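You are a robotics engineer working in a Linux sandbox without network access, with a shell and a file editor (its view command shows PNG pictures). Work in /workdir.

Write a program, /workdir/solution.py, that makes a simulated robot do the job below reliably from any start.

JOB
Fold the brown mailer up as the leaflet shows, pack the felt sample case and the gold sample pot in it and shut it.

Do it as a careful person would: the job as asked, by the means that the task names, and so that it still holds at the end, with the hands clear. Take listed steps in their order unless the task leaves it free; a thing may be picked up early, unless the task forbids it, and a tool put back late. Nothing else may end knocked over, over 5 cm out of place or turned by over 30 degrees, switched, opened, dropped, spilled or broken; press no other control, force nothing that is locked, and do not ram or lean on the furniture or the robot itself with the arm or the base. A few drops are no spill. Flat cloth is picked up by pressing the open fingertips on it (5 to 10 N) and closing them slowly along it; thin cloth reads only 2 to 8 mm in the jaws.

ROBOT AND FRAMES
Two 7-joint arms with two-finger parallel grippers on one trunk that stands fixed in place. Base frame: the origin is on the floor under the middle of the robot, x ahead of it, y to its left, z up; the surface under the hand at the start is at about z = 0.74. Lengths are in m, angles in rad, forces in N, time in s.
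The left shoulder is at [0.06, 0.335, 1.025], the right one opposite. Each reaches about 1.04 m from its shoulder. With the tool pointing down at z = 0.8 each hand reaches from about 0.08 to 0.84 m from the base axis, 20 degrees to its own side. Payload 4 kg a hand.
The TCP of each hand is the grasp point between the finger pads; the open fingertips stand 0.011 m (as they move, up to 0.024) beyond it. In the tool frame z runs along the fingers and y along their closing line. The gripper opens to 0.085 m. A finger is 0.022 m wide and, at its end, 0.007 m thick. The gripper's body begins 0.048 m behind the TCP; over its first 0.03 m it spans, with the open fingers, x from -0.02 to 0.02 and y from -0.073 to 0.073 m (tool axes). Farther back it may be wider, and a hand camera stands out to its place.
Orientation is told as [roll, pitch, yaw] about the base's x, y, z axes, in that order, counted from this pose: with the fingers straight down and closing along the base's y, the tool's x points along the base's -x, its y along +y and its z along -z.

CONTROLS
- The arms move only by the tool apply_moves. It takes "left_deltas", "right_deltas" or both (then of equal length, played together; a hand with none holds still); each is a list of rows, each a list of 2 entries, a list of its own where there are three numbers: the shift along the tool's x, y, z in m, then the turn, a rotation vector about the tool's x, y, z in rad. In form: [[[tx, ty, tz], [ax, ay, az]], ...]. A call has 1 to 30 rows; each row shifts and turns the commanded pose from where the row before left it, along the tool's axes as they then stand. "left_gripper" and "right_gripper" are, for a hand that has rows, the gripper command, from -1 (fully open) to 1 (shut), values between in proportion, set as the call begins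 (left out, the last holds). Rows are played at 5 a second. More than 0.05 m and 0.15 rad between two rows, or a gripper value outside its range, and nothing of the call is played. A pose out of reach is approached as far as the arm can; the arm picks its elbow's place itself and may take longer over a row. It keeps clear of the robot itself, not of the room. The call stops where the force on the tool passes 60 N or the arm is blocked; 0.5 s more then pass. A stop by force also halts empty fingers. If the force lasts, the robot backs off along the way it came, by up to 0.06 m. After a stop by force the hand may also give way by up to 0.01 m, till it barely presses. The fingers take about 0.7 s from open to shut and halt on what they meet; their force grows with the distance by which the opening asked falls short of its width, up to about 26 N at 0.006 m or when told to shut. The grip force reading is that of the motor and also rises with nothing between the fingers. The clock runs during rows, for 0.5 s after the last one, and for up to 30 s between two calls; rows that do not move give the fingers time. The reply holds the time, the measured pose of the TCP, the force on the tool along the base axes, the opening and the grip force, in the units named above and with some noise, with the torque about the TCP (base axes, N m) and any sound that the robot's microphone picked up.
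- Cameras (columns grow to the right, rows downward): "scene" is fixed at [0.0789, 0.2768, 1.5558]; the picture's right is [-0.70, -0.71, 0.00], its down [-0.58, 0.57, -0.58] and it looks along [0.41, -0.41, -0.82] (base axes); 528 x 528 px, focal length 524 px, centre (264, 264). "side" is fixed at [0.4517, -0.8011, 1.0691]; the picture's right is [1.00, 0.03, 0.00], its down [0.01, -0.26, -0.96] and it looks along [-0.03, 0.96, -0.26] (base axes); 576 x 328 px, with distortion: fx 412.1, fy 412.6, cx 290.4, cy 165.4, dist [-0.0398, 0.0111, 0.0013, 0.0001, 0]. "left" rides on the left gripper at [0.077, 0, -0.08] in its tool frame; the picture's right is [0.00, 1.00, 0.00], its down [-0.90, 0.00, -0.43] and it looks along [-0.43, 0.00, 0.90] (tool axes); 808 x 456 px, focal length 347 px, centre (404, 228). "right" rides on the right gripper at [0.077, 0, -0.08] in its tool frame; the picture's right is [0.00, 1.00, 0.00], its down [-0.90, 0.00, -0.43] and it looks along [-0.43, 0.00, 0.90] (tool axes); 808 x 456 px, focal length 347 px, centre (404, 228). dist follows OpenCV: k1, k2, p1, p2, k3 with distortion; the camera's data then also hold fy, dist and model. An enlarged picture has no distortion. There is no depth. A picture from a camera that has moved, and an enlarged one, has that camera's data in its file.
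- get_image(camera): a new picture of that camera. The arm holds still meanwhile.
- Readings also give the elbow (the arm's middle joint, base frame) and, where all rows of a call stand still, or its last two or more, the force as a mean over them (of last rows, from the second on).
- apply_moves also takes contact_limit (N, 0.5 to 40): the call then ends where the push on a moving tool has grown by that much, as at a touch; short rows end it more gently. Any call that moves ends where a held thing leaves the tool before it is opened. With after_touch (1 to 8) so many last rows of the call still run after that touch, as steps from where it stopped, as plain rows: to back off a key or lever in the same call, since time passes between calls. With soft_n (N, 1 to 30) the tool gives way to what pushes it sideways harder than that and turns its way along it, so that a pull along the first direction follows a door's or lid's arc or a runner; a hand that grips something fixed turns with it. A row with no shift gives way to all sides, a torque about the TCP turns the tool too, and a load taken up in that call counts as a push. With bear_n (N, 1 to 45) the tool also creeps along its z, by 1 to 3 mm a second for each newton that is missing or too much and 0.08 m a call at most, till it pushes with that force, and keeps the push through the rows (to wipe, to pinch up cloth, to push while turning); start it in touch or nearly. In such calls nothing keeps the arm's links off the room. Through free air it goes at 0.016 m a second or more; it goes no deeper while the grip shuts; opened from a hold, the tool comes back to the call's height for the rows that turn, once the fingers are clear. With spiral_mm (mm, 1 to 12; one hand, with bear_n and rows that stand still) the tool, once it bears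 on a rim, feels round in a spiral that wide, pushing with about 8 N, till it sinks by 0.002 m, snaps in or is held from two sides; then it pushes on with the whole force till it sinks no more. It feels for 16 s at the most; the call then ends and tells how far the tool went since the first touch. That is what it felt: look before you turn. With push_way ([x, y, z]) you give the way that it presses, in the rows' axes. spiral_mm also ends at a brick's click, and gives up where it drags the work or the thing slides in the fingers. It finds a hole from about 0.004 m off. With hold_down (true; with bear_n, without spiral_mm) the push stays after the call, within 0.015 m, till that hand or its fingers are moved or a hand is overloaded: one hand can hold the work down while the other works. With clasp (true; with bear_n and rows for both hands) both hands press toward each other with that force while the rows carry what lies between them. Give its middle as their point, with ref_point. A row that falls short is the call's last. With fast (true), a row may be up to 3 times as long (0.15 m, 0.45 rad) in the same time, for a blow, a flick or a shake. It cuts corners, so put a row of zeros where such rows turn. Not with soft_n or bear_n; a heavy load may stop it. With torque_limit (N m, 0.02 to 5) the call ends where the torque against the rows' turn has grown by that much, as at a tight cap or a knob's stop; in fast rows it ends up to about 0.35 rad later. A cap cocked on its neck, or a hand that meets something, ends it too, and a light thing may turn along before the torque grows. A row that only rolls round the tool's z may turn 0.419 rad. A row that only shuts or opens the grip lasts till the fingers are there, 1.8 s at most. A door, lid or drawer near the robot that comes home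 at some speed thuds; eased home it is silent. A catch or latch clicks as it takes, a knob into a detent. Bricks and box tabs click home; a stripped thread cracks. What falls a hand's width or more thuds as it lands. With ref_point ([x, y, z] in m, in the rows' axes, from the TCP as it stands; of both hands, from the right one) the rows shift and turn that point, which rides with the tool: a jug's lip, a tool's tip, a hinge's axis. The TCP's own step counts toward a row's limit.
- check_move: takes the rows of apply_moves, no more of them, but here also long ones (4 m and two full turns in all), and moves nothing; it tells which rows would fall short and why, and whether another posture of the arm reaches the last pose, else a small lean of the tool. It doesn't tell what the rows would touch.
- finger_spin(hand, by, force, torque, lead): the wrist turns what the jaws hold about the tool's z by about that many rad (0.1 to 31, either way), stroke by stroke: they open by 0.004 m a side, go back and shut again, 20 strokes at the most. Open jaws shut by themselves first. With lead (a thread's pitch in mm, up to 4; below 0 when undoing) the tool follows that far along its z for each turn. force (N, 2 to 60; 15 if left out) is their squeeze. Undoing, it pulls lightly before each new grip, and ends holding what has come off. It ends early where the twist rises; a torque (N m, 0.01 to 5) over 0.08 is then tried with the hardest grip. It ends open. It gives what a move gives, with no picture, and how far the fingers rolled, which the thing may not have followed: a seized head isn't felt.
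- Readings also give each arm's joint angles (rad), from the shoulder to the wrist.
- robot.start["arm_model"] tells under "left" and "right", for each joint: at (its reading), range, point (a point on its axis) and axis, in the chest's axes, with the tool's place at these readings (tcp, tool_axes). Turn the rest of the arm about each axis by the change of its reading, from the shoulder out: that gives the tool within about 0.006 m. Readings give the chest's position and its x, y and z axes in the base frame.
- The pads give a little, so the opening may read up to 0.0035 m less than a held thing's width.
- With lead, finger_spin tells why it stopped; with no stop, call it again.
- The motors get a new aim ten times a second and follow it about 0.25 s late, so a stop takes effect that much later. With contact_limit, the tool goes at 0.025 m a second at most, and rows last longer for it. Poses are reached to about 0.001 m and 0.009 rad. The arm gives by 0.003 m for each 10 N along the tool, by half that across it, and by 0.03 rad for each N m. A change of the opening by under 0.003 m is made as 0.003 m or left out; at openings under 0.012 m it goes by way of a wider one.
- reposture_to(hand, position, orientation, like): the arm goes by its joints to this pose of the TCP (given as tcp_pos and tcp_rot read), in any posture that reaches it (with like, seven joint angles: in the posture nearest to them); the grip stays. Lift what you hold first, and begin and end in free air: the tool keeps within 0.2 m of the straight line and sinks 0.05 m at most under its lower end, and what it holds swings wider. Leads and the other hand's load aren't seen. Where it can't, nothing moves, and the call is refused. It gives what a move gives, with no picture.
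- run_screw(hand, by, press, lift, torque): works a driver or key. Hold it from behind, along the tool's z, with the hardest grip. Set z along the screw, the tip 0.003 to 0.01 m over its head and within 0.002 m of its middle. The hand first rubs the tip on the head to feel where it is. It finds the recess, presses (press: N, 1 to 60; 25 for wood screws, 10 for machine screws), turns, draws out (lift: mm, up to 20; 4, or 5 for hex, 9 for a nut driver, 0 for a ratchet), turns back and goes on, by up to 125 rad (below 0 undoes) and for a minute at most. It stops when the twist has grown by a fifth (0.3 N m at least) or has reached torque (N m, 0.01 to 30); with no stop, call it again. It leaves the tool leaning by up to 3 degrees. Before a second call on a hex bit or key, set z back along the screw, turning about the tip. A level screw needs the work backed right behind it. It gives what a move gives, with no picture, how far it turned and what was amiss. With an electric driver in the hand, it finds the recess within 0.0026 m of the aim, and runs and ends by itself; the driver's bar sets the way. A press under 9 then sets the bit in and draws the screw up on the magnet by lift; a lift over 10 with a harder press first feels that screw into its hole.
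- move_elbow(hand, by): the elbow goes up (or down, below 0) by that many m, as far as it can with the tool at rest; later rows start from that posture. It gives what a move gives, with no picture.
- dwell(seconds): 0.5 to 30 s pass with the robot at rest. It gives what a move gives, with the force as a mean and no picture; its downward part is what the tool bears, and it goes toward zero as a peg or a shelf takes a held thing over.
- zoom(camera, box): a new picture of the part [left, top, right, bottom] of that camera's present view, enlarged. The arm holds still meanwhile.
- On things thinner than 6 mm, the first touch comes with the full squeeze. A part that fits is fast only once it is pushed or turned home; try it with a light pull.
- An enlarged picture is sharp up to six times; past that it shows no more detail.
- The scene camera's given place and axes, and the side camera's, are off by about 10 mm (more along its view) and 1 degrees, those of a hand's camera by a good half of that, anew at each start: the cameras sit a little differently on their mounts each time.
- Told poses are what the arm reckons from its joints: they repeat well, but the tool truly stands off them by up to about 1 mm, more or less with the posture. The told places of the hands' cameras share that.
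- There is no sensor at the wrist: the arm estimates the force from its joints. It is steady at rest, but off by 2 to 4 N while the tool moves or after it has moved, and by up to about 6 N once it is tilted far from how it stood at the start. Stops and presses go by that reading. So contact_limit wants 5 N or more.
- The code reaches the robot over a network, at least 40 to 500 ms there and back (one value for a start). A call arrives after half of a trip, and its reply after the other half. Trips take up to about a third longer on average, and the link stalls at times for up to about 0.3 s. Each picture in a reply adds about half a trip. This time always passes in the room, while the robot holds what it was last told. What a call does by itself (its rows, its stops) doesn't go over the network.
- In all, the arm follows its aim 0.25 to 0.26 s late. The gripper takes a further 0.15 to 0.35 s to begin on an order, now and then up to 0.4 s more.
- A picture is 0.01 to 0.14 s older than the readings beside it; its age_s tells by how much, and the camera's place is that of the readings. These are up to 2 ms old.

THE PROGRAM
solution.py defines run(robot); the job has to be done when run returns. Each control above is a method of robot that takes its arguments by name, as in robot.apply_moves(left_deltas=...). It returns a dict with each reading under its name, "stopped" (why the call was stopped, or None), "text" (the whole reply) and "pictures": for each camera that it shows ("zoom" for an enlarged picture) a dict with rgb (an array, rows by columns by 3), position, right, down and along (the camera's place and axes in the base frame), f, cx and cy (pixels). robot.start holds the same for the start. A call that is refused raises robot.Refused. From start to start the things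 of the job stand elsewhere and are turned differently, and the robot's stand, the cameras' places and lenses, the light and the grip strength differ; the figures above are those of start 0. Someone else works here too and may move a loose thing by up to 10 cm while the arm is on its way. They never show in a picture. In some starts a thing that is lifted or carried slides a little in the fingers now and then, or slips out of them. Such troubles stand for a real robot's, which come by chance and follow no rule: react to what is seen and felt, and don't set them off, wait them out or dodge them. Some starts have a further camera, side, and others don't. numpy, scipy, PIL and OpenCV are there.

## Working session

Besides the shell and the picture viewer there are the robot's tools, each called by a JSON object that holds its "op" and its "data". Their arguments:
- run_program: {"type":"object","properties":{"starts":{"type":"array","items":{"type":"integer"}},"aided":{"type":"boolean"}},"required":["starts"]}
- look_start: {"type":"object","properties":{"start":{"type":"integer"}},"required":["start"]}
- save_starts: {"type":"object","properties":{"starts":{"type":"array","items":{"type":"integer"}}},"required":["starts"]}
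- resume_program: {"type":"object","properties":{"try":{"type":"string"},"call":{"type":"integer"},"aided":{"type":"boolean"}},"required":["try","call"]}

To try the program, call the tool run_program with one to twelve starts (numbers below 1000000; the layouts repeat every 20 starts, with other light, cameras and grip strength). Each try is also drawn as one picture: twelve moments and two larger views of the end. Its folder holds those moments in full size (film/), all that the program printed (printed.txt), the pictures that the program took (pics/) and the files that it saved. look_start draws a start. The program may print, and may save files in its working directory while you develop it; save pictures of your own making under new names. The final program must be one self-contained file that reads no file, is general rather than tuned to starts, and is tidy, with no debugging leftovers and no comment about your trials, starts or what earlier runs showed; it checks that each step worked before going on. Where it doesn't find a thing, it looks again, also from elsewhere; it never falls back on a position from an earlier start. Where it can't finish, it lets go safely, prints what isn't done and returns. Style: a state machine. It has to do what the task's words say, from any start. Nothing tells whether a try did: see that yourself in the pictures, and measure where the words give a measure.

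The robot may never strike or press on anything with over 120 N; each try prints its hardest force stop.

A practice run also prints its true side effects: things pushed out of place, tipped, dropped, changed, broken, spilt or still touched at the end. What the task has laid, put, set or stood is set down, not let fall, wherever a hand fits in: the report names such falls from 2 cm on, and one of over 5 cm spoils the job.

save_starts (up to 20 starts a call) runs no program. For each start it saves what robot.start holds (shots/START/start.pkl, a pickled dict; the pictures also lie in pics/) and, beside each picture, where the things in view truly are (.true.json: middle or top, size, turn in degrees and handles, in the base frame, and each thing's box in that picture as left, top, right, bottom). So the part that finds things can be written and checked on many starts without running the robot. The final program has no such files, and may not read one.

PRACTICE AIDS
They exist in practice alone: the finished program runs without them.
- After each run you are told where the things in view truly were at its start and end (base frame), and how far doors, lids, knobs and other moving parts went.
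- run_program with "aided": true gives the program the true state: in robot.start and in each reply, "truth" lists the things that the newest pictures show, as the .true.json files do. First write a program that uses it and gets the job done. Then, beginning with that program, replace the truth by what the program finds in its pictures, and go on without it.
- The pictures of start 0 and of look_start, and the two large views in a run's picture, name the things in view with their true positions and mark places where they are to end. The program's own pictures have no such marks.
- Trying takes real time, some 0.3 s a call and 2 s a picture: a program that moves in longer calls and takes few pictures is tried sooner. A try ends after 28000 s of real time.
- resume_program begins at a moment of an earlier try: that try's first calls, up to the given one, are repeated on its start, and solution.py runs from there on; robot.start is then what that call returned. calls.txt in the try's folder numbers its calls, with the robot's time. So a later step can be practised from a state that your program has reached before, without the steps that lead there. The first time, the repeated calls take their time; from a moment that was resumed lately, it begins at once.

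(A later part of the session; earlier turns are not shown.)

```bash
cd /workdir && for s in 120 135 137; do echo == $s; awk '/^14 /{f=1} f' runs/038_start$s/log.txt | grep -E "closing|bent|pressed" | cut -c1-200; done; echo; cat runs/038_start135/log.txt | bash /tmp/lg | head -60
```

```text
== 120
  closing  #451 t768 [465 -55] -88.0 0 front90 back91 lid52 tuck91 rwing91 rtop88 lfe90 lbe90 lwing91 lout90 ltop91 lin89 L[5,0,2]w0 R[-4,2,4]w63 E365 q6 [0.3 1. ]
  bent     #454 t770 [466 -55] -88.0 0 front90 back91 lid51 tuck103 rwing91 rtop88 lfe90 lbe90 lwing91 lout90 ltop91 lin89 L[6,1,2]w0 R[-3,1,3]w62 E283 q6 [1. 1.]
  closing  #455 t773 [467 -55] -87.0 0 front91 back91 lid61 tuck104 rwing91 rtop88 lfe90 lbe90 lwing91 lout90 ltop91 lin89 L[7,0,3]w0 R[-3,-2,12]w64 E283 q6 [1.  0.6]
  pressed  #457 t776 [461 -54] -87.0 0 front90 back91 lid85 tuck51 rfe90 rwing91 lfe90 lbe90 lwing91 lout90 ltop91 lin89 L[4,0,3]w0 R[3,2,6]w86 E282 q6 [1.  0.5]
== 135
  closing  #511 t882 [460 -58] -89.0 0 front90 back91 lid50 tuck96 rwing91 rtop86 lfe90 lbe90 lwing91 lout90 ltop87 lin92 L[2,0,2]w0 R[-3,0,6]w63 E321 q6 [0.3 1. ]
  bent     #513 t884 [460 -56] -89.0 0 front90 back91 lid49 tuck107 rwing91 rtop86 lfe90 lbe90 lwing91 lout90 ltop87 lin92 L[2,1,4]w0 R[-4,-1,5]w63 E321 q6 [0.9 1. ]
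  closing  #514 t886 [460 -56] -89.0 0 front90 back91 lid60 tuck112 rwing91 rtop86 lfe90 lbe90 lwing91 lout90 ltop87 lin92 L[2,1,5]w0 R[0,0,7]w64 E321 q6 [0.9 0.6]
  pressed  #516 t890 [453 -58] -89.0 0 front89 back91 lid87 tuck93 rfe90 rwing91 lfe90 lbe90 lwing91 lout90 ltop87 lin92 L[0,0,4]w0 R[3,0,4]w85 E321 q6 [0.9 0.5]
== 137
  closing  #420 t693 [462 -59] -88.0 0 front90 back91 lid52 tuck96 rwing91 rtop84 lfe90 lbe90 lwing90 lout90 ltop88 lin92 L[2,4,-1]w0 R[-5,0,5]w64 E343 q6 [0.3 0.9]
  bent     #422 t694 [463 -59] -88.0 0 front90 back91 lid50 tuck106 rwing91 rtop84 lfe90 lbe90 lwing90 lout90 ltop88 lin92 L[2,4,-1]w0 R[-7,0,4]w64 E340 q6 [0.8 0.9]
  closing  #423 t697 [464 -59] -88.0 0 front90 back91 lid72 tuck105 rwing91 rtop84 lfe90 lbe90 lwing90 lout90 ltop88 lin92 L[3,4,-1]w0 R[-4,0,3]w63 E340 q6 [0.8 0.5]
  pressed  #425 t700 [457 -58] -88.0 0 front89 back91 lid87 tuck92 rfe90 rwing91 lfe90 lbe90 lwing90 lout90 ltop88 lin92 L[-1,4,-1]w0 R[2,-1,4]w85 E339 q6 [0.8 0.5]

  # 3 move_e l E 287 [ 0.4  0.3 -0.2  1.4  0.1  1.4  2.6]
  # 13 repost l E 312 [ 0.4  0.2 -0.   1.8 -0.2  0.9 -0.3]
    spot case True [581.1 262.7  52.3] [584. 262. 748.] -128.0 0
    spot  pot True [ 338.8 -277.7    0. ] [ 338. -278.  748.] -19.0 0
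0 d the things #17 t19 [425 -57] 8.0 0  L[1,-2,1]w85 R[1,0,0]w85 E315 q6 [0.9 0.9]
    plan [424. -56.   8.] [370. -55. -90.] [460. -55. -90.] [array([ 1.3,  2.1,  6. ,  0.4, -0.2, -0.1]), array([ 1.5,  1.3, -3.9,  0.1, -0.3, -0.7])]
    spot  pot True [ 338.7 -280.     0. ] [ 338. -278.  748.] -19.0 0
  picked   #23 t41 [425 -57] 8.0 0  L[-1,-1,2]w85 R[0,-1,-3]w44 E247 q6 [1.3 0.4]
    spot  pot True [ 340.8 -313.9    0. ] [ 340. -312.  748.] -19.0 0
1 make room #32 t53 [425 -57] 8.0 0  L[0,-1,1]w85 R[1,-1,0]w76 E285 q6 [1.2 0.4]
2 re the blank #73 t116 [375 -56] -89.0 0  L[-1,-1,2]w61 R[1,0,0]w60 E275 q6 [0.4 0.2]
  lifted   #84 t136 [378 -58] -88.0 0  L[-5,6,41]w86 R[-1,1,-2]w85 E280 q6 [0.5 0.2]
  lifted   #94 t153 [382 -60] -88.0 0 front54 L[-2,4,41]w86 R[-14,-5,12]w86 E157 q6 [0.4 0.2]
3 e front wall #99 t158 [382 -60] -88.0 0 front23 L[-3,4,42]w86 R[1,1,0]w85 E157 q6 [0.4 0.4]
TROUBLE the fingers do not find the card
trouble    #114 t179 [380 -59] -88.0 0 front23 L[-7,6,40]w86 R[1,0,6]w86 E171 q6 [0.5 0.8]
    q [ 0.6  0.8  0.1  1.7 -0.7  0.5 -1.6] [ 0.5  1.   0.1  1.3 -0.1  1.  -1.9]
TROUBLE the fingers do not find the card
trouble    #137 t213 [380 -59] -88.0 0 front23 L[-7,8,40]w86 R[1,-1,6]w86 E305 q6 [0.5 0.9]
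    q [ 0.6  0.8  0.   1.7 -0.7  0.5 -1.6] [ 0.6  1.   0.2  1.3 -0.2  1.  -1.8]
  lifted   #161 t252 [379 -58] -88.0 0 front23 tuck62 L[-6,5,40]w86 R[9,0,6]w86 E304 q6 [0.4 0.9]
  pinched  #165 t259 [379 -58] -88.0 0 front23 tuck77 L[-6,6,41]w86 R[5,0,4]w3 E163 q6 [0.5 1.2]
  swung    #172 t274 [376 -61] -88.0 0 front23 back125 lid7 tuck-28 L[-2,1,31]w52 R[2,3,4]w3 E259 q6 [0.2 0.6]
  behind   #186 t301 [376 -61] -88.0 0 front23 back58 tuck4 L[-3,2,33]w52 R[1,2,0]w0 E259 q6 [0.2 1.2]
  creased  #191 t310 [376 -61] -88.0 0 front23 back162 rbe-68 lbe-68 L[-3,2,33]w52 R[10,-7,39]w0 E255 q6 [0.2 0.8]
4 he back wall #196 t315 [376 -61] -88.0 0 rbe-35 lbe-35 L[-3,2,33]w52 R[0,1,0]w0 E255 q6 [0.2 0.8]
5 e work place #213 t339 [448 -55] -89.0 0 rbe-35 lbe-35 L[0,-2,3]w60 R[0,0,-1]w60 E275 q6 [0.3 0.3]
  behind   #225 t362 [448 -55] -89.0 0 front23 rbe-35 lbe-35 L[-7,4,32]w0 R[1,1,1]w0 E309 q6 [0. 0.]
  creased  #232 t373 [450 -56] -89.0 0 front161 rfe-78 rbe-35 lfe-78 lbe-35 L[-5,3,32]w0 R[1,-2,24]w0 E159 q6 [-0.   0.1]
6 e front wall #237 t378 [450 -56] -89.0 0 front92 rbe-35 lfe-42 lbe-35 L[-6,3,32]w0 R[1,0,0]w0 E158 q6 [-0.   0.3]
  ear      #247 t399 [449 -56] -88.0 0 front92 back80 rfe-42 rbe129 lfe-42 lbe-35 L[-6,7,32]w0 R[0,-1,1]w0 E267 q6 [ 0.2 -0.6]
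  # 250 repost r E 258 [-1.1  0.2 -1.3  2.4  0.4  0.3 -2. ]
  ear      #252 t419 [450 -56] -88.0 0 front82 back80 rfe140 rbe67 lfe-42 lbe-35 L[-6,6,31]w0 R[2,0,0]w0 E258 q6 [ 0.6 -0.7]
    see #256 True 1 [-0.  -1.2  0.1] n210 e1.6 b0.003 d0.2 0.7s rbe(35,67)
    HELPED
7 ight ears in #256 t424 [450 -56] -88.0 0 front82 back80 rfe71 rbe67 lfe-42 lbe-35 L[-5,6,31]w0 R[0,1,-1]w0 E258 q6 [0.6 0.4]
  lifted   #261 t435 [450 -56] -88.0 0 front82 back80 rfe71 rbe67 rin61 lfe-42 lbe-35 L[-4,6,30]w0 R[-1,-12,18]w86 E258 q6 [0.6 0.7]
  pinched  #265 t441 [450 -57] -88.0 0 front82 back80 rfe71 rbe67 rout10 rtop12 rin67 lfe-42 lbe-35 L[-5,5,31]w0 R[1,2,0]w3 E258 q6 [0.6 0.6]
  raised   #266 t444 [451 -60] -89.0 3 front84 back83 rout84 rtop-3 rin-11 lfe-41 lbe-31 lout3 L[-4,3,34]w0 R[3,-2,-13]w4 E259 q6 [0.6 0.5]
  regrip   #270 t451 [451 -59] -89.0 0 front84 back83 rin-4 lfe-41 lbe-31 L[-2,1,31]w0 R[-1,-4,0]w3 E257 q6 [0.6 0.5]
  bent     #271 t454 [451 -59] -89.0 0 front84 back83 rfe71 rbe67 rout20 rtop76 rin6 lfe-41 lbe-31 L[-2,1,31]w0 R[-1,-3,6]w3 E257 q6 [0.6 0.8]
  opened   #272 t456 [451 -59] -89.0 0 front84 back83 rfe71 rbe67 rout23 rtop55 rin15 lfe-41 lbe-31 L[-2,1,31]w0 R[0,0,2]w24 E257 q6 [0.6 0.8]
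  pushed   #273 t459 [451 -59] -89.0 0 front81 back79 rfe83 rbe82 rout63 rtop41 rin9 lfe-41 lbe-31 L[-2,1,31]w0 R[0,-1,0]w24 E257 q6 [0.6 0.7]
  left     #274 t460 [451 -59] -89.0 0 front81 back79 rfe78 rbe76 rtop38 rin7 lfe-41 lbe-31 L[-2,1,31]w0 R[0,0,1]w24 E257 q6 [0.6 0.8]
  outside  #275 t462 [451 -59] -89.0 0 front81 back79 rfe78 rbe76 rtop38 rin7 lfe-41 lbe-31 L[-2,1,31]w0 R[0,2,0]w48 E257 q6 [0.6 0.9]
  roll     #276 t464 [451 -59] -89.0 0 front81 back79 rfe78 rbe76 rout45 rtop38 rin7 lfe-41 lbe-31 L[-2,1,31]w0 R[-1,-1,-1]w48 E257 q6 [0.6 0.7]
  roll     #279 t469 [451 -59] -89.0 0 front81 back79 rout82 rtop59 rin19 lfe-41 lbe-31 L[-2,0,31]w0 R[0,-1,1]w48 E257 q6 [0.6 0.2]
  roll     #282 t473 [451 -59] -89.0 0 front82 back80 rbe96 rtop69 rin64 lfe-41 lbe-31 L[-2,1,30]w0 R[1,-5,5]w36 E257 q6 [ 0.6 -0.1]
  shut     #286 t478 [451 -59] -89.0 0 front82 back82 rtop65 rin115 lfe-41 lbe-31 L[-2,1,31]w0 R[-1,-4,-3]w9 E257 q6 [ 0.6 -0.1]
  press    #292 t488 [450 -61] -88.0 1 front82 back82 tuck4 rtop69 rin103 lbe-31 L[-3,2,19]w0 R[1,-2,-2]w15 E277 q6 [-0.5 -0.1]
  press    #295 t492 [452 -61] -89.0 2 front82 back82 tuck4 rtop69 rin109 lbe-31 L[-5,5,26]w0 R[1,-4,-2]w15 E222 q6 [-0.5 -0.1]
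  press    #298 t497 [454 -61] -90.0 3 front83 back83 tuck4 rtop79 rin100 lbe-31 L[-5,6,30]w0 R[2,-6,-1]w15 E222 q6 [-0.5 -0.1]
  # 299 heard: click, click
  press    #301 t501 [455 -62] -91.0 3 tuck4 rtop95 lbe-31 L[-4,4,27]w0 R[0,-5,0]w15 E220 q6 [-0.6 -0.1]
8 ight wall in #311 t513 [452 -57] -88.0 0 tuck4 lbe-31 L[-1,-1,2]w0 R[-1,1,1]w30 E289 q6 [-0.6 -0.1]
  # 316 repost l E 287 [ 0.8  0.2  0.3  2.3 -0.3  0.3 -0.3]
  ear      #328 t548 [452 -56] -88.0 0 lfe-41 lbe134 L[-3,2,4]w0 R[-3,-5,32]w0 E319 q6 [0.3 0.4]
  # 331 repost l E 309 [ 0.5  0.1  0.   2.4  0.2  0.3 -2.4]
  ear      #335 t571 [453 -56] -88.0 0 lfe148 lbe67 L[1,0,3]w0 R[-3,-4,31]w0 E344 q6 [-0.4  0.7]
    see #339 True 1 [1.  0.8 0.7] n161 e1.1 b0.001 d0.2 0.9s lbe(57,67)
```

```bash
cd /workdir && cat runs/038_start136/log.txt | bash /tmp/lg | awk '/^6 /{f=1} f' | grep -v -E "^  (regrip|bent|opened|pushed|left|outside|roll) " | head -75; grep -h "repost l" runs/038_start1*/log.txt
```

```text
6 e front wall #168 t269 [461 -55] -89.0 0 front93 rbe-38 lfe-43 lbe-38 L[-4,5,32]w0 R[0,1,-2]w0 E237 q6 [0.3 0.3]
  ear      #178 t289 [460 -56] -89.0 0 front93 back84 rfe-43 rbe128 lfe-43 lbe-38 L[-6,9,33]w0 R[-1,-2,-4]w0 E293 q6 [ 0.4 -0.4]
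  ear      #181 t300 [460 -56] -89.0 0 front84 back83 rfe138 rbe64 lfe-43 lbe-38 L[-5,7,32]w0 R[2,-2,-2]w0 E279 q6 [ 0.7 -0.2]
7 ight ears in #185 t303 [460 -56] -89.0 0 front84 back83 rfe70 rbe64 lfe-43 lbe-38 L[-5,8,33]w0 R[0,0,-2]w0 E278 q6 [0.7 0.3]
  lifted   #190 t315 [461 -56] -89.0 0 front84 back83 rfe70 rbe64 rin62 lfe-43 lbe-38 L[-4,7,32]w0 R[-2,-12,16]w86 E278 q6 [0.7 0.4]
  pinched  #194 t321 [461 -56] -89.0 0 front84 back83 rfe70 rbe64 rout10 rtop12 rin67 lfe-43 lbe-38 L[-4,6,32]w0 R[0,0,-2]w3 E278 q6 [0.7 0.4]
  raised   #195 t324 [461 -60] -90.0 3 front84 back83 rtop-3 rin-13 lfe-41 lbe-33 lout3 L[-4,3,34]w0 R[2,-1,-14]w3 E279 q6 [0.6 0.3]
  # 196 stopped in row 3 (left hand): the force on the tool passed its limit at 60 N
TROUBLE stopped in row 3 (left hand): the force on the tool passed its limit at 60 N
trouble    #197 t325 [462 -53] -89.0 0 front84 back83 rout82 lfe-41 lbe-33 L[-1,2,4]w0 R[-1,-1,0]w8 E277 q6 [0.6 0.3]
    q [ 0.2  1.  -0.8  1.7  1.   0.6  1.7] [-0.2  0.5 -0.5  2.1 -0.1  0.3 -0.2]
  # 204 move_e l E 316 [ 0.1  0.4 -0.6  1.6  0.2  1.3  2.3]
    see #209 False 2 [0.3 1.2 0.7] n145 e2.4 b0.212 d0.4 1.1s rout(0,40)
    HELPED
  # 213 repost l E 322 [ 0.2  0.2 -0.1  2.3 -0.4  0.3 -0. ]
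    see #227 False 2 [-0.5 -0.8  0.5] n269 e0.8 b0.053 d0.2 0.9s
    HELPED
  # 230 move_e l E 267 [ 0.4  0.4 -0.4  1.8  0.2  1.   2.3]
6 e front wall #230 t385 [461 -51] -91.0 0 front84 tuck4 rfe70 rbe64 rout12 lfe-41 L[0,0,1]w60 R[0,0,-2]w60 E373 q6 [0.3 0.3]
7 ight ears in #240 t398 [461 -52] -91.0 0 front84 back82 rfe70 rbe64 rout12 lfe-41 lbe-33 L[-7,8,34]w0 R[0,0,-2]w60 E210 q6 [0.4 0.3]
  lifted   #245 t410 [461 -52] -91.0 0 front84 back80 rfe95 rbe67 rout30 rtop5 rin20 lfe-41 lbe-33 L[-6,8,33]w0 R[-1,-1,-3]w85 E209 q6 [0.4 0.4]
  pinched  #249 t416 [462 -54] -91.0 0 front83 back80 rfe70 rbe64 rout22 rtop11 rin56 lfe-41 lbe-33 L[-6,5,31]w0 R[0,6,-1]w3 E209 q6 [0.4 0.4]
  raised   #250 t420 [463 -61] -92.0 6 rout81 rtop-3 rin-12 lfe-40 lbe-29 lout7 L[-5,-1,35]w0 R[3,-3,-14]w4 E211 q6 [0.4 0.3]
  shut     #271 t456 [463 -57] -92.0 0 front81 back81 rtop61 rin119 lfe-40 lbe-29 L[-5,3,32]w0 R[0,-7,-2]w9 E209 q6 [ 0.4 -0.2]
  press    #277 t466 [462 -55] -90.0 1 front82 back82 tuck4 rtop68 rin103 lbe-29 L[-3,4,20]w0 R[0,-2,-2]w15 E319 q6 [-0.3 -0.2]
  press    #280 t471 [464 -55] -91.0 2 front82 back82 tuck4 rtop69 rin109 lbe-29 L[-4,4,27]w0 R[0,-2,-2]w15 E320 q6 [-0.3 -0.2]
  # 283 heard: click, click
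  press    #283 t475 [465 -56] -92.0 3 front83 back83 tuck4 rtop80 rin99 lbe-29 L[-6,8,31]w0 R[0,-4,-2]w15 E321 q6 [-0.3 -0.2]
  press    #286 t480 [466 -56] -92.0 2 tuck4 rtop95 lbe-29 L[-3,7,28]w0 R[0,-3,-1]w14 E321 q6 [-0.3 -0.2]
8 ight wall in #296 t493 [464 -51] -90.0 0 tuck4 lbe-29 L[0,1,1]w0 R[1,1,-2]w30 E320 q6 [-0.3 -0.2]
  # 300 repost l E 303 [ 0.4  0.2 -0.   2.3 -0.2  0.3 -0.2]
  # 314 the left upper arm leant on something, up to 24 N
  # 314 stopped in row 13 (left hand): the arm was blocked (upper arm on something outside)
TROUBLE stopped in row 13 (left hand): the arm was blocked (upper arm on something outside)
trouble    #315 t530 [463 -60] -90.0 0 lfe-40 lbe62 L[-1,0,0]w0 R[-1,-2,3]w0 E437 q6 [-0.1  0.4]
    q [-0.3  1.  -0.8  2.1 -1.2 -0.1 -0.4] [ 0.3  0.7 -0.3  1.9  0.   0.4  2.7]
  # 316 the left upper arm leant on something, up to 10 N
  # 332 move_e l E 338 [-0.   0.8 -0.2  1.8 -0.6  0.7 -1.2]
  # 335 the left upper arm leant on something, up to 24 N
  # 335 stopped in row 14 (left hand): the arm was blocked (upper arm on something outside)
TROUBLE stopped in row 14 (left hand): the arm was blocked (upper arm on something outside)
trouble    #336 t561 [461 -68] -88.0 0 lbe58 L[-1,2,1]w0 R[-1,0,3]w0 E438 q6 [-0.1  0.4]
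    q [-0.3  1.  -0.8  2.1 -0.9 -0.1 -0.8] [ 0.2  0.7 -0.3  1.9  0.1  0.4  2.6]
  # 337 the left upper arm leant on something, up to 37 N
  # 337 stopped in row 3 (left hand): the arm was blocked (hand on something outside)
  # 353 move_e l E 326 [ 0.   0.7 -0.2  1.9 -0.7  0.6 -1.2]
  # 355 the left upper arm leant on something, up to 39 N
  # 355 stopped in row 14 (left hand): the arm was blocked (upper arm on something outside)
TROUBLE stopped in row 14 (left hand): the arm was blocked (upper arm on something outside)
trouble    #356 t592 [456 -85] -82.0 0 lbe52 L[0,1,0]w0 R[0,-2,2]w0 E437 q6 [-0.2  0.4]
    q [-0.3  1.  -0.9  2.1 -0.9 -0.2 -0.9] [ 0.1  0.7 -0.4  2.   0.2  0.4  2.6]
  # 373 move_e l E 332 [ 0.   0.7 -0.3  1.9 -0.8  0.5 -1.2]
  ear      #375 t626 [456 -85] -82.0 0 lfe-40 lbe132 L[-1,1,2]w0 R[-6,-1,32]w0 E431 q6 [-0.9  0.4]
  # 378 move_e l E 350 [-0.1  0.3 -0.9  2.3 -2.2 -0.4 -0.1]
  # 380 repost l E 275 [ 1.   0.2  0.4  2.3  0.1  0.3 -2.4]
  ear      #383 t649 [457 -85] -82.0 0 lfe150 lbe69 L[2,3,1]w0 R[-5,-1,31]w0 E386 q6 [-0.7  0.4]
9 left ears in #387 t652 [457 -85] -82.0 0 lfe76 lbe69 L[-1,-1,1]w0 R[-5,-1,31]w0 E284 q6 [0.3 0.4]
  lifted   #393 t665 [457 -86] -82.0 0 lfe76 lbe69 lin63 L[-4,12,17]w86 R[-4,-3,33]w0 E224 q6 [0.4 0.4]
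  pinched  #397 t671 [457 -86] -82.0 0 lfe76 lbe69 lout8 ltop12 lin70 L[1,-1,1]w3 R[-4,-2,32]w0 E279 q6 [0.3 0.4]
  raised   #398 t674 [457 -84] -82.0 1 ltop-4 lin-11 L[2,3,-10]w3 R[-4,-1,32]w0 E239 q6 [0.3 0.4]
  shut     #418 t709 [458 -84] -82.0 0 ltop72 lin108 L[-1,2,6]w9 R[-3,1,30]w0 E9 q6 [0.4 0.4]
  # 423 heard: click, click
  press    #424 t719 [457 -85] -82.0 3 tuck4 L[0,1,1]w14 R[-3,-3,23]w0 E8 q6 [ 0.4 -0. ]
10 left wall in #436 t735 [458 -85] -82.0 0 tuck4 L[-1,3,1]w30 R[1,0,-5]w0 E151 q6 [ 0.4 -0. ]
    spot case False [511. 234. 748.] -10.0 0
    spot case True [510.2 232.1 170.5] [511. 234. 748.] -10.0 0
    spot case True [511.  232.3 170.6] [511. 234. 748.] -10.0 0
  picked   #451 t757 [458 -85] -82.0 0 tuck4 L[-1,1,1]w42 R[0,0,-3]w0 E230 q6 [0.3 0.8]
    spot case True [452.4 -61.2  29.1] [453. -61. 751.] -152.0 0
11  sample case #464 t778 [458 -85] -82.0 0 tuck4 L[-1,1,2]w76 R[0,0,-4]w0 E194 q6 [0.4 0.8]
  # 468 repost l E 282 [ 0.7  0.2  0.   2.3  0.3  0.3 -1.1]
    spot  pot True [ 504.2 -347.9    0. ] [ 504. -346.  748.] 149.0 0
    spot  pot True [ 503.4 -347.1    0. ] [ 504. -346.  748.] 149.0 0
  picked   #479 t809 [458 -85] -82.0 0 L[-1,2,1]w76 R[0,0,-2]w44 E282 q6 [0.3 0.7]
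    spot  pot True [ 465.3 -123.8    0. ] [ 464. -121.  752.] -163.0 0
  # 14 repost l E 311 [ 0.4  0.2 -0.   1.8 -0.2  0.9 -0.3]
  # 254 repost l E 287 [ 0.8  0.2  0.3  2.3 -0.3  0.3 -0.3]
  # 270 repost l E 308 [ 0.6  0.1  0.   2.4  0.2  0.3 -2.3]
  # 357 repost l E 287 [ 0.8  0.2  0.2  2.3 -0.3  0.3 -0.3]
  # 15 repost l E 323 [ 0.3  0.1  0.1  1.9 -0.3  0.9 -0. ]
  # 236 repost l E 286 [ 0.8  0.2  0.3  2.3 -0.3  0.3 -0.3]
  # 253 repost l E 308 [ 0.6  0.1  0.   2.3  0.3  0.3 -2.4]
  # 340 repost l E 278 [ 1.   0.2  0.4  2.3 -0.3  0.3 -0.3]
  # 38 repost l E 333 [ 0.1  0.1 -0.1  1.9 -0.3  0.9  0. ]
  # 282 repost l E 289 [ 0.7  0.2  0.2  2.3 -0.2  0.3 -0.4]
  # 297 repost l E 308 [ 0.5  0.1  0.   2.3  0.3  0.3 -2.4]
  # 390 repost l E 286 [ 0.7  0.2  0.2  2.3 -0.3  0.3 -0.3]
  # 13 repost l E 312 [ 0.4  0.2 -0.   1.8 -0.2  0.9 -0.3]
  # 316 repost l E 287 [ 0.8  0.2  0.3  2.3 -0.3  0.3 -0.3]
  # 331 repost l E 309 [ 0.5  0.1  0.   2.4  0.2  0.3 -2.4]
  # 420 repost l E 286 [ 0.8  0.1  0.3  2.3 -0.2  0.3 -0.4]
  # 13 repost l E 311 [ 0.4  0.2 -0.   1.8 -0.2  0.9 -0.3]
  # 213 repost l E 322 [ 0.2  0.2 -0.1  2.3 -0.4  0.3 -0. ]
  # 300 repost l E 303 [ 0.4  0.2 -0.   2.3 -0.2  0.3 -0.2]
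  # 380 repost l E 275 [ 1.   0.2  0.4  2.3  0.1  0.3 -2.4]
  # 468 repost l E 282 [ 0.7  0.2  0.   2.3  0.3  0.3 -1.1]
  # 14 repost l E 311 [ 0.4  0.2  0.   1.9 -0.2  0.8 -0.2]
  # 218 repost l E 287 [ 0.8  0.1  0.3  2.3 -0.2  0.3 -0.4]
  # 235 repost l E 310 [ 0.5  0.1 -0.   2.4  0.3  0.3 -2.4]
  # 329 repost l E 286 [ 0.8  0.2  0.3  2.3 -0.2  0.3 -0.4]
```

```bash
cd /workdir && cat runs/038_start120/log.txt | cut -c1-190| head -24; for s in 123 125 137; do echo == $s; grep -E "^  (shut|press) |heard|^8 |^10 " runs/038_start$s/log.txt | sed -E 's/ (front|back|tuck|[lr]fe|[lr]be)-?[0-9]+//g' | cut -c1-170; done
```

```text
  # 3 move_e l E 287 [ 0.2  0.5 -0.3  1.3  0.2  1.3  2.6]
  # 14 repost l E 311 [ 0.4  0.2 -0.   1.8 -0.2  0.9 -0.3]
    spot case True [473.3 232.8 121.5] [473. 232. 748.] 121.0 0
    spot  pot True [ 529.8 -279.8    0. ] [ 528. -282.  748.] -175.0 0
0 d the things #18 t19 [378 -91] -81.0 0  L[0,0,2]w85 R[0,1,0]w85 E325 q6 [0.9 0.9]
    plan [380. -91. -81.] [370. -55. -90.] [460. -55. -90.] [array([-2. , -1.2,  9.5, -0.1,  0.1, -0.2]), array([-3.3,  2. ,  3.3, -0.1,  0.1, -0.4])]
    spot  pot True [ 529.3 -282.1    0. ] [ 528. -282.  748.] -175.0 0
TROUBLE the gold sample pot is not in the fingers
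trouble    #26 t39 [378 -91] -81.0 0  L[0,0,1]w85 R[0,1,0]w0 E239 q6 [1.3 1. ]
    q [ 0.7  0.4  0.3  1.5 -0.1  1.3 -1.9] [-0.3  1.  -0.9  1.7  1.   1.   0.6]
    spot  pot True [ 604.2 -300.6    0. ] [ 603. -300.  748.] -177.0 0
    spot  pot True [ 604.1 -300.3    0. ] [ 603. -300.  748.] -177.0 0
  picked   #38 t58 [378 -91] -81.0 0  L[1,0,2]w85 R[-1,0,0]w44 E287 q6 [1.2 1.1]
    spot  pot True [ 606.3 -299.6    0. ] [ 605. -299.  748.] -177.0 0
    spot case True [473.1 231.4 121.7] [473. 232. 748.] 121.0 0
  picked   #56 t85 [378 -91] -81.0 0  L[-1,0,2]w42 R[-1,0,-1]w76 E304 q6 [0.7 1.1]
    spot case True [480.3 245.3 121.8] [480. 245. 748.] 122.0 0
1 make room #65 t97 [378 -91] -81.0 0  L[0,1,2]w76 R[-1,1,0]w76 E321 q6 [0.7 1.2]
    see #71 True 1 [1.3 0.7 0.2] n458 e0.7 b0.007 d0.1 0.3s
    see #80 True 2 [1.6 1.1 0.1] n385 e1.0 b0.014 d0.1 0.7s
2 re the blank #80 t118 [370 -55] -90.0 0  L[1,-1,2]w60 R[-2,1,-1]w60 E309 q6 [0.4 0.3]
    see #83 True 2 [1.5 1.  0.1] n413 e0.7 b0.012 d0.1 0.4s
    see #88 True 1 [1.7 1.3 0.1] n221 e0.8 b0.001 d0.1 0.3s
  lifted   #91 t139 [375 -57] -89.0 0 front56 L[-3,5,41]w86 R[-11,-2,10]w86 E298 q6 [0.4 0.2]
== 123
  shut     #200 t312 [453 -62] -88.0 0 rout90 rtop60 rin120 L[-3,5,32]w0 R[0,-5,-4]w9 E241 q6 [ 0.5 -0.4]
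  press    #206 t321 [452 -60] -87.0 0 rout90 rtop65 rin111 L[-1,-1,17]w0 R[0,-1,1]w12 E260 q6 [-0.5 -0.4]
  press    #209 t325 [453 -60] -87.0 2 rout90 rtop69 rin104 L[-2,0,25]w0 R[-1,-1,0]w15 E226 q6 [-0.5 -0.4]
  press    #212 t329 [453 -60] -88.0 2 rout90 rtop70 rin109 L[-2,2,32]w0 R[1,-3,1]w14 E226 q6 [-0.6 -0.4]
  press    #215 t333 [454 -60] -88.0 3 rout90 rtop74 rin105 L[-4,2,36]w0 R[0,-4,0]w14 E225 q6 [-0.6 -0.4]
  press    #218 t337 [455 -60] -88.0 4 rout90 rtop78 rin101 L[-1,2,38]w0 R[1,-4,2]w15 E226 q6 [-0.6 -0.4]
  # 220 heard: click, click
8 ight wall in #229 t350 [454 -58] -88.0 0 rout90 rtop80 rin100 L[2,-2,0]w0 R[0,0,0]w30 E267 q6 [-0.6 -0.5]
  shut     #291 t471 [455 -57] -87.0 0 rout90 rtop78 rin101 lout90 ltop78 lin102 L[-3,2,1]w10 R[0,0,29]w0 E62 q6 [0.2 1.3]
  # 296 heard: click, click
  press    #297 t479 [454 -58] -87.0 1 rtop78 rin101 lout90 ltop87 lin92 L[-1,-1,-3]w14 R[1,-1,22]w0 E62 q6 [0.2 0.8]
10 left wall in #307 t491 [454 -58] -87.0 0 rout90 rtop78 rin101 ltop91 L[0,0,0]w30 R[0,0,0]w0 E206 q6 [0.2 0.8]
== 125
  shut     #249 t395 [456 -60] -88.0 0 rout90 rtop69 rin111 L[-2,3,31]w0 R[-1,-1,-2]w10 E244 q6 [ 0.5 -0.6]
  press    #255 t404 [454 -62] -87.0 1 rout89 rtop74 rin98 L[-5,4,19]w0 R[0,-1,-1]w15 E263 q6 [-0.5 -0.6]
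  press    #258 t408 [456 -62] -88.0 3 rout90 rtop70 rin109 L[-4,4,26]w0 R[0,-2,-1]w15 E234 q6 [-0.5 -0.6]
  # 261 heard: click, click
  press    #261 t412 [458 -62] -89.0 3 rout90 rtop83 rin97 L[-5,6,31]w0 R[0,-4,-2]w15 E233 q6 [-0.5 -0.6]
  press    #264 t416 [459 -63] -89.0 2 rout90 rtop95 rin85 L[-3,3,26]w0 R[1,-4,-1]w14 E232 q6 [-0.5 -0.6]
8 ight wall in #274 t428 [456 -58] -88.0 0 rout90 rtop94 rin86 L[-1,-2,3]w0 R[-1,1,-1]w30 E271 q6 [-0.5 -0.7]
  shut     #338 t550 [457 -58] -88.0 0 rout89 rtop84 rin95 lout90 ltop71 lin109 L[0,0,0]w10 R[-2,2,33]w0 E68 q6 [0.2 1.4]
  press    #344 t559 [456 -59] -88.0 0 rtop84 rin95 lout90 ltop70 lin109 L[0,-1,0]w14 R[-1,1,18]w0 E67 q6 [0.2 0.9]
  # 346 heard: click, click
  press    #347 t563 [456 -59] -88.0 0 rtop84 rin95 lout90 ltop86 lin94 L[-1,-1,2]w14 R[-2,0,26]w0 E68 q6 [0.2 0.9]
10 left wall in #357 t574 [457 -58] -87.0 0 rout90 rtop84 rin95 ltop85 L[-1,-1,1]w30 R[-2,2,0]w0 E216 q6 [0.2 0.9]
== 137
  shut     #186 t295 [451 -60] -88.0 0 rout90 rtop64 rin116 L[-3,5,31]w0 R[-1,-3,0]w9 E251 q6 [ 0.5 -0.3]
  press    #192 t303 [452 -61] -88.0 1 rout90 rtop65 rin109 L[-5,10,20]w0 R[0,-3,-1]w14 E270 q6 [-0.5 -0.3]
  press    #195 t308 [453 -61] -89.0 3 rout90 rtop69 rin109 L[-6,12,27]w0 R[0,-3,-1]w14 E222 q6 [-0.6 -0.3]
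  # 198 heard: click, click
  press    #198 t312 [455 -61] -89.0 4 rout90 rtop81 rin99 L[-8,11,31]w0 R[1,-3,-1]w16 E221 q6 [-0.6 -0.3]
  press    #201 t316 [456 -62] -90.0 3 rout90 rtop95 rin85 L[-8,12,27]w0 R[2,-4,-1]w15 E220 q6 [-0.6 -0.3]
8 ight wall in #212 t331 [453 -57] -88.0 0 rout90 rtop93 rin86 L[-2,3,2]w0 R[-1,1,0]w30 E279 q6 [-0.6 -0.4]
  shut     #275 t458 [455 -55] -88.0 0 rout90 rtop85 rin94 lout89 ltop87 lin78 L[0,-1,4]w19 R[-2,-3,31]w0 E67 q6 [0.2 1.2]
  shut     #278 t464 [455 -55] -88.0 0 rout90 rtop85 rin94 lout90 ltop69 lin111 L[-1,4,4]w9 R[-2,-3,31]w0 E66 q6 [0.2 1.2]
  press    #284 t472 [454 -57] -88.0 1 rtop85 rin94 lout90 ltop70 lin109 L[0,2,4]w14 R[-3,-1,17]w0 E65 q6 [0.2 0.7]
  # 286 heard: click, click
  press    #287 t476 [454 -57] -88.0 1 rtop85 rin94 lout90 ltop90 lin90 L[1,2,4]w14 R[-2,0,26]w0 E65 q6 [0.2 0.7]
10 left wall in #297 t487 [455 -57] -88.0 0 rout90 rtop85 rin94 ltop90 L[-2,1,1]w30 R[0,0,-1]w0 E210 q6 [0.2 0.7]
```

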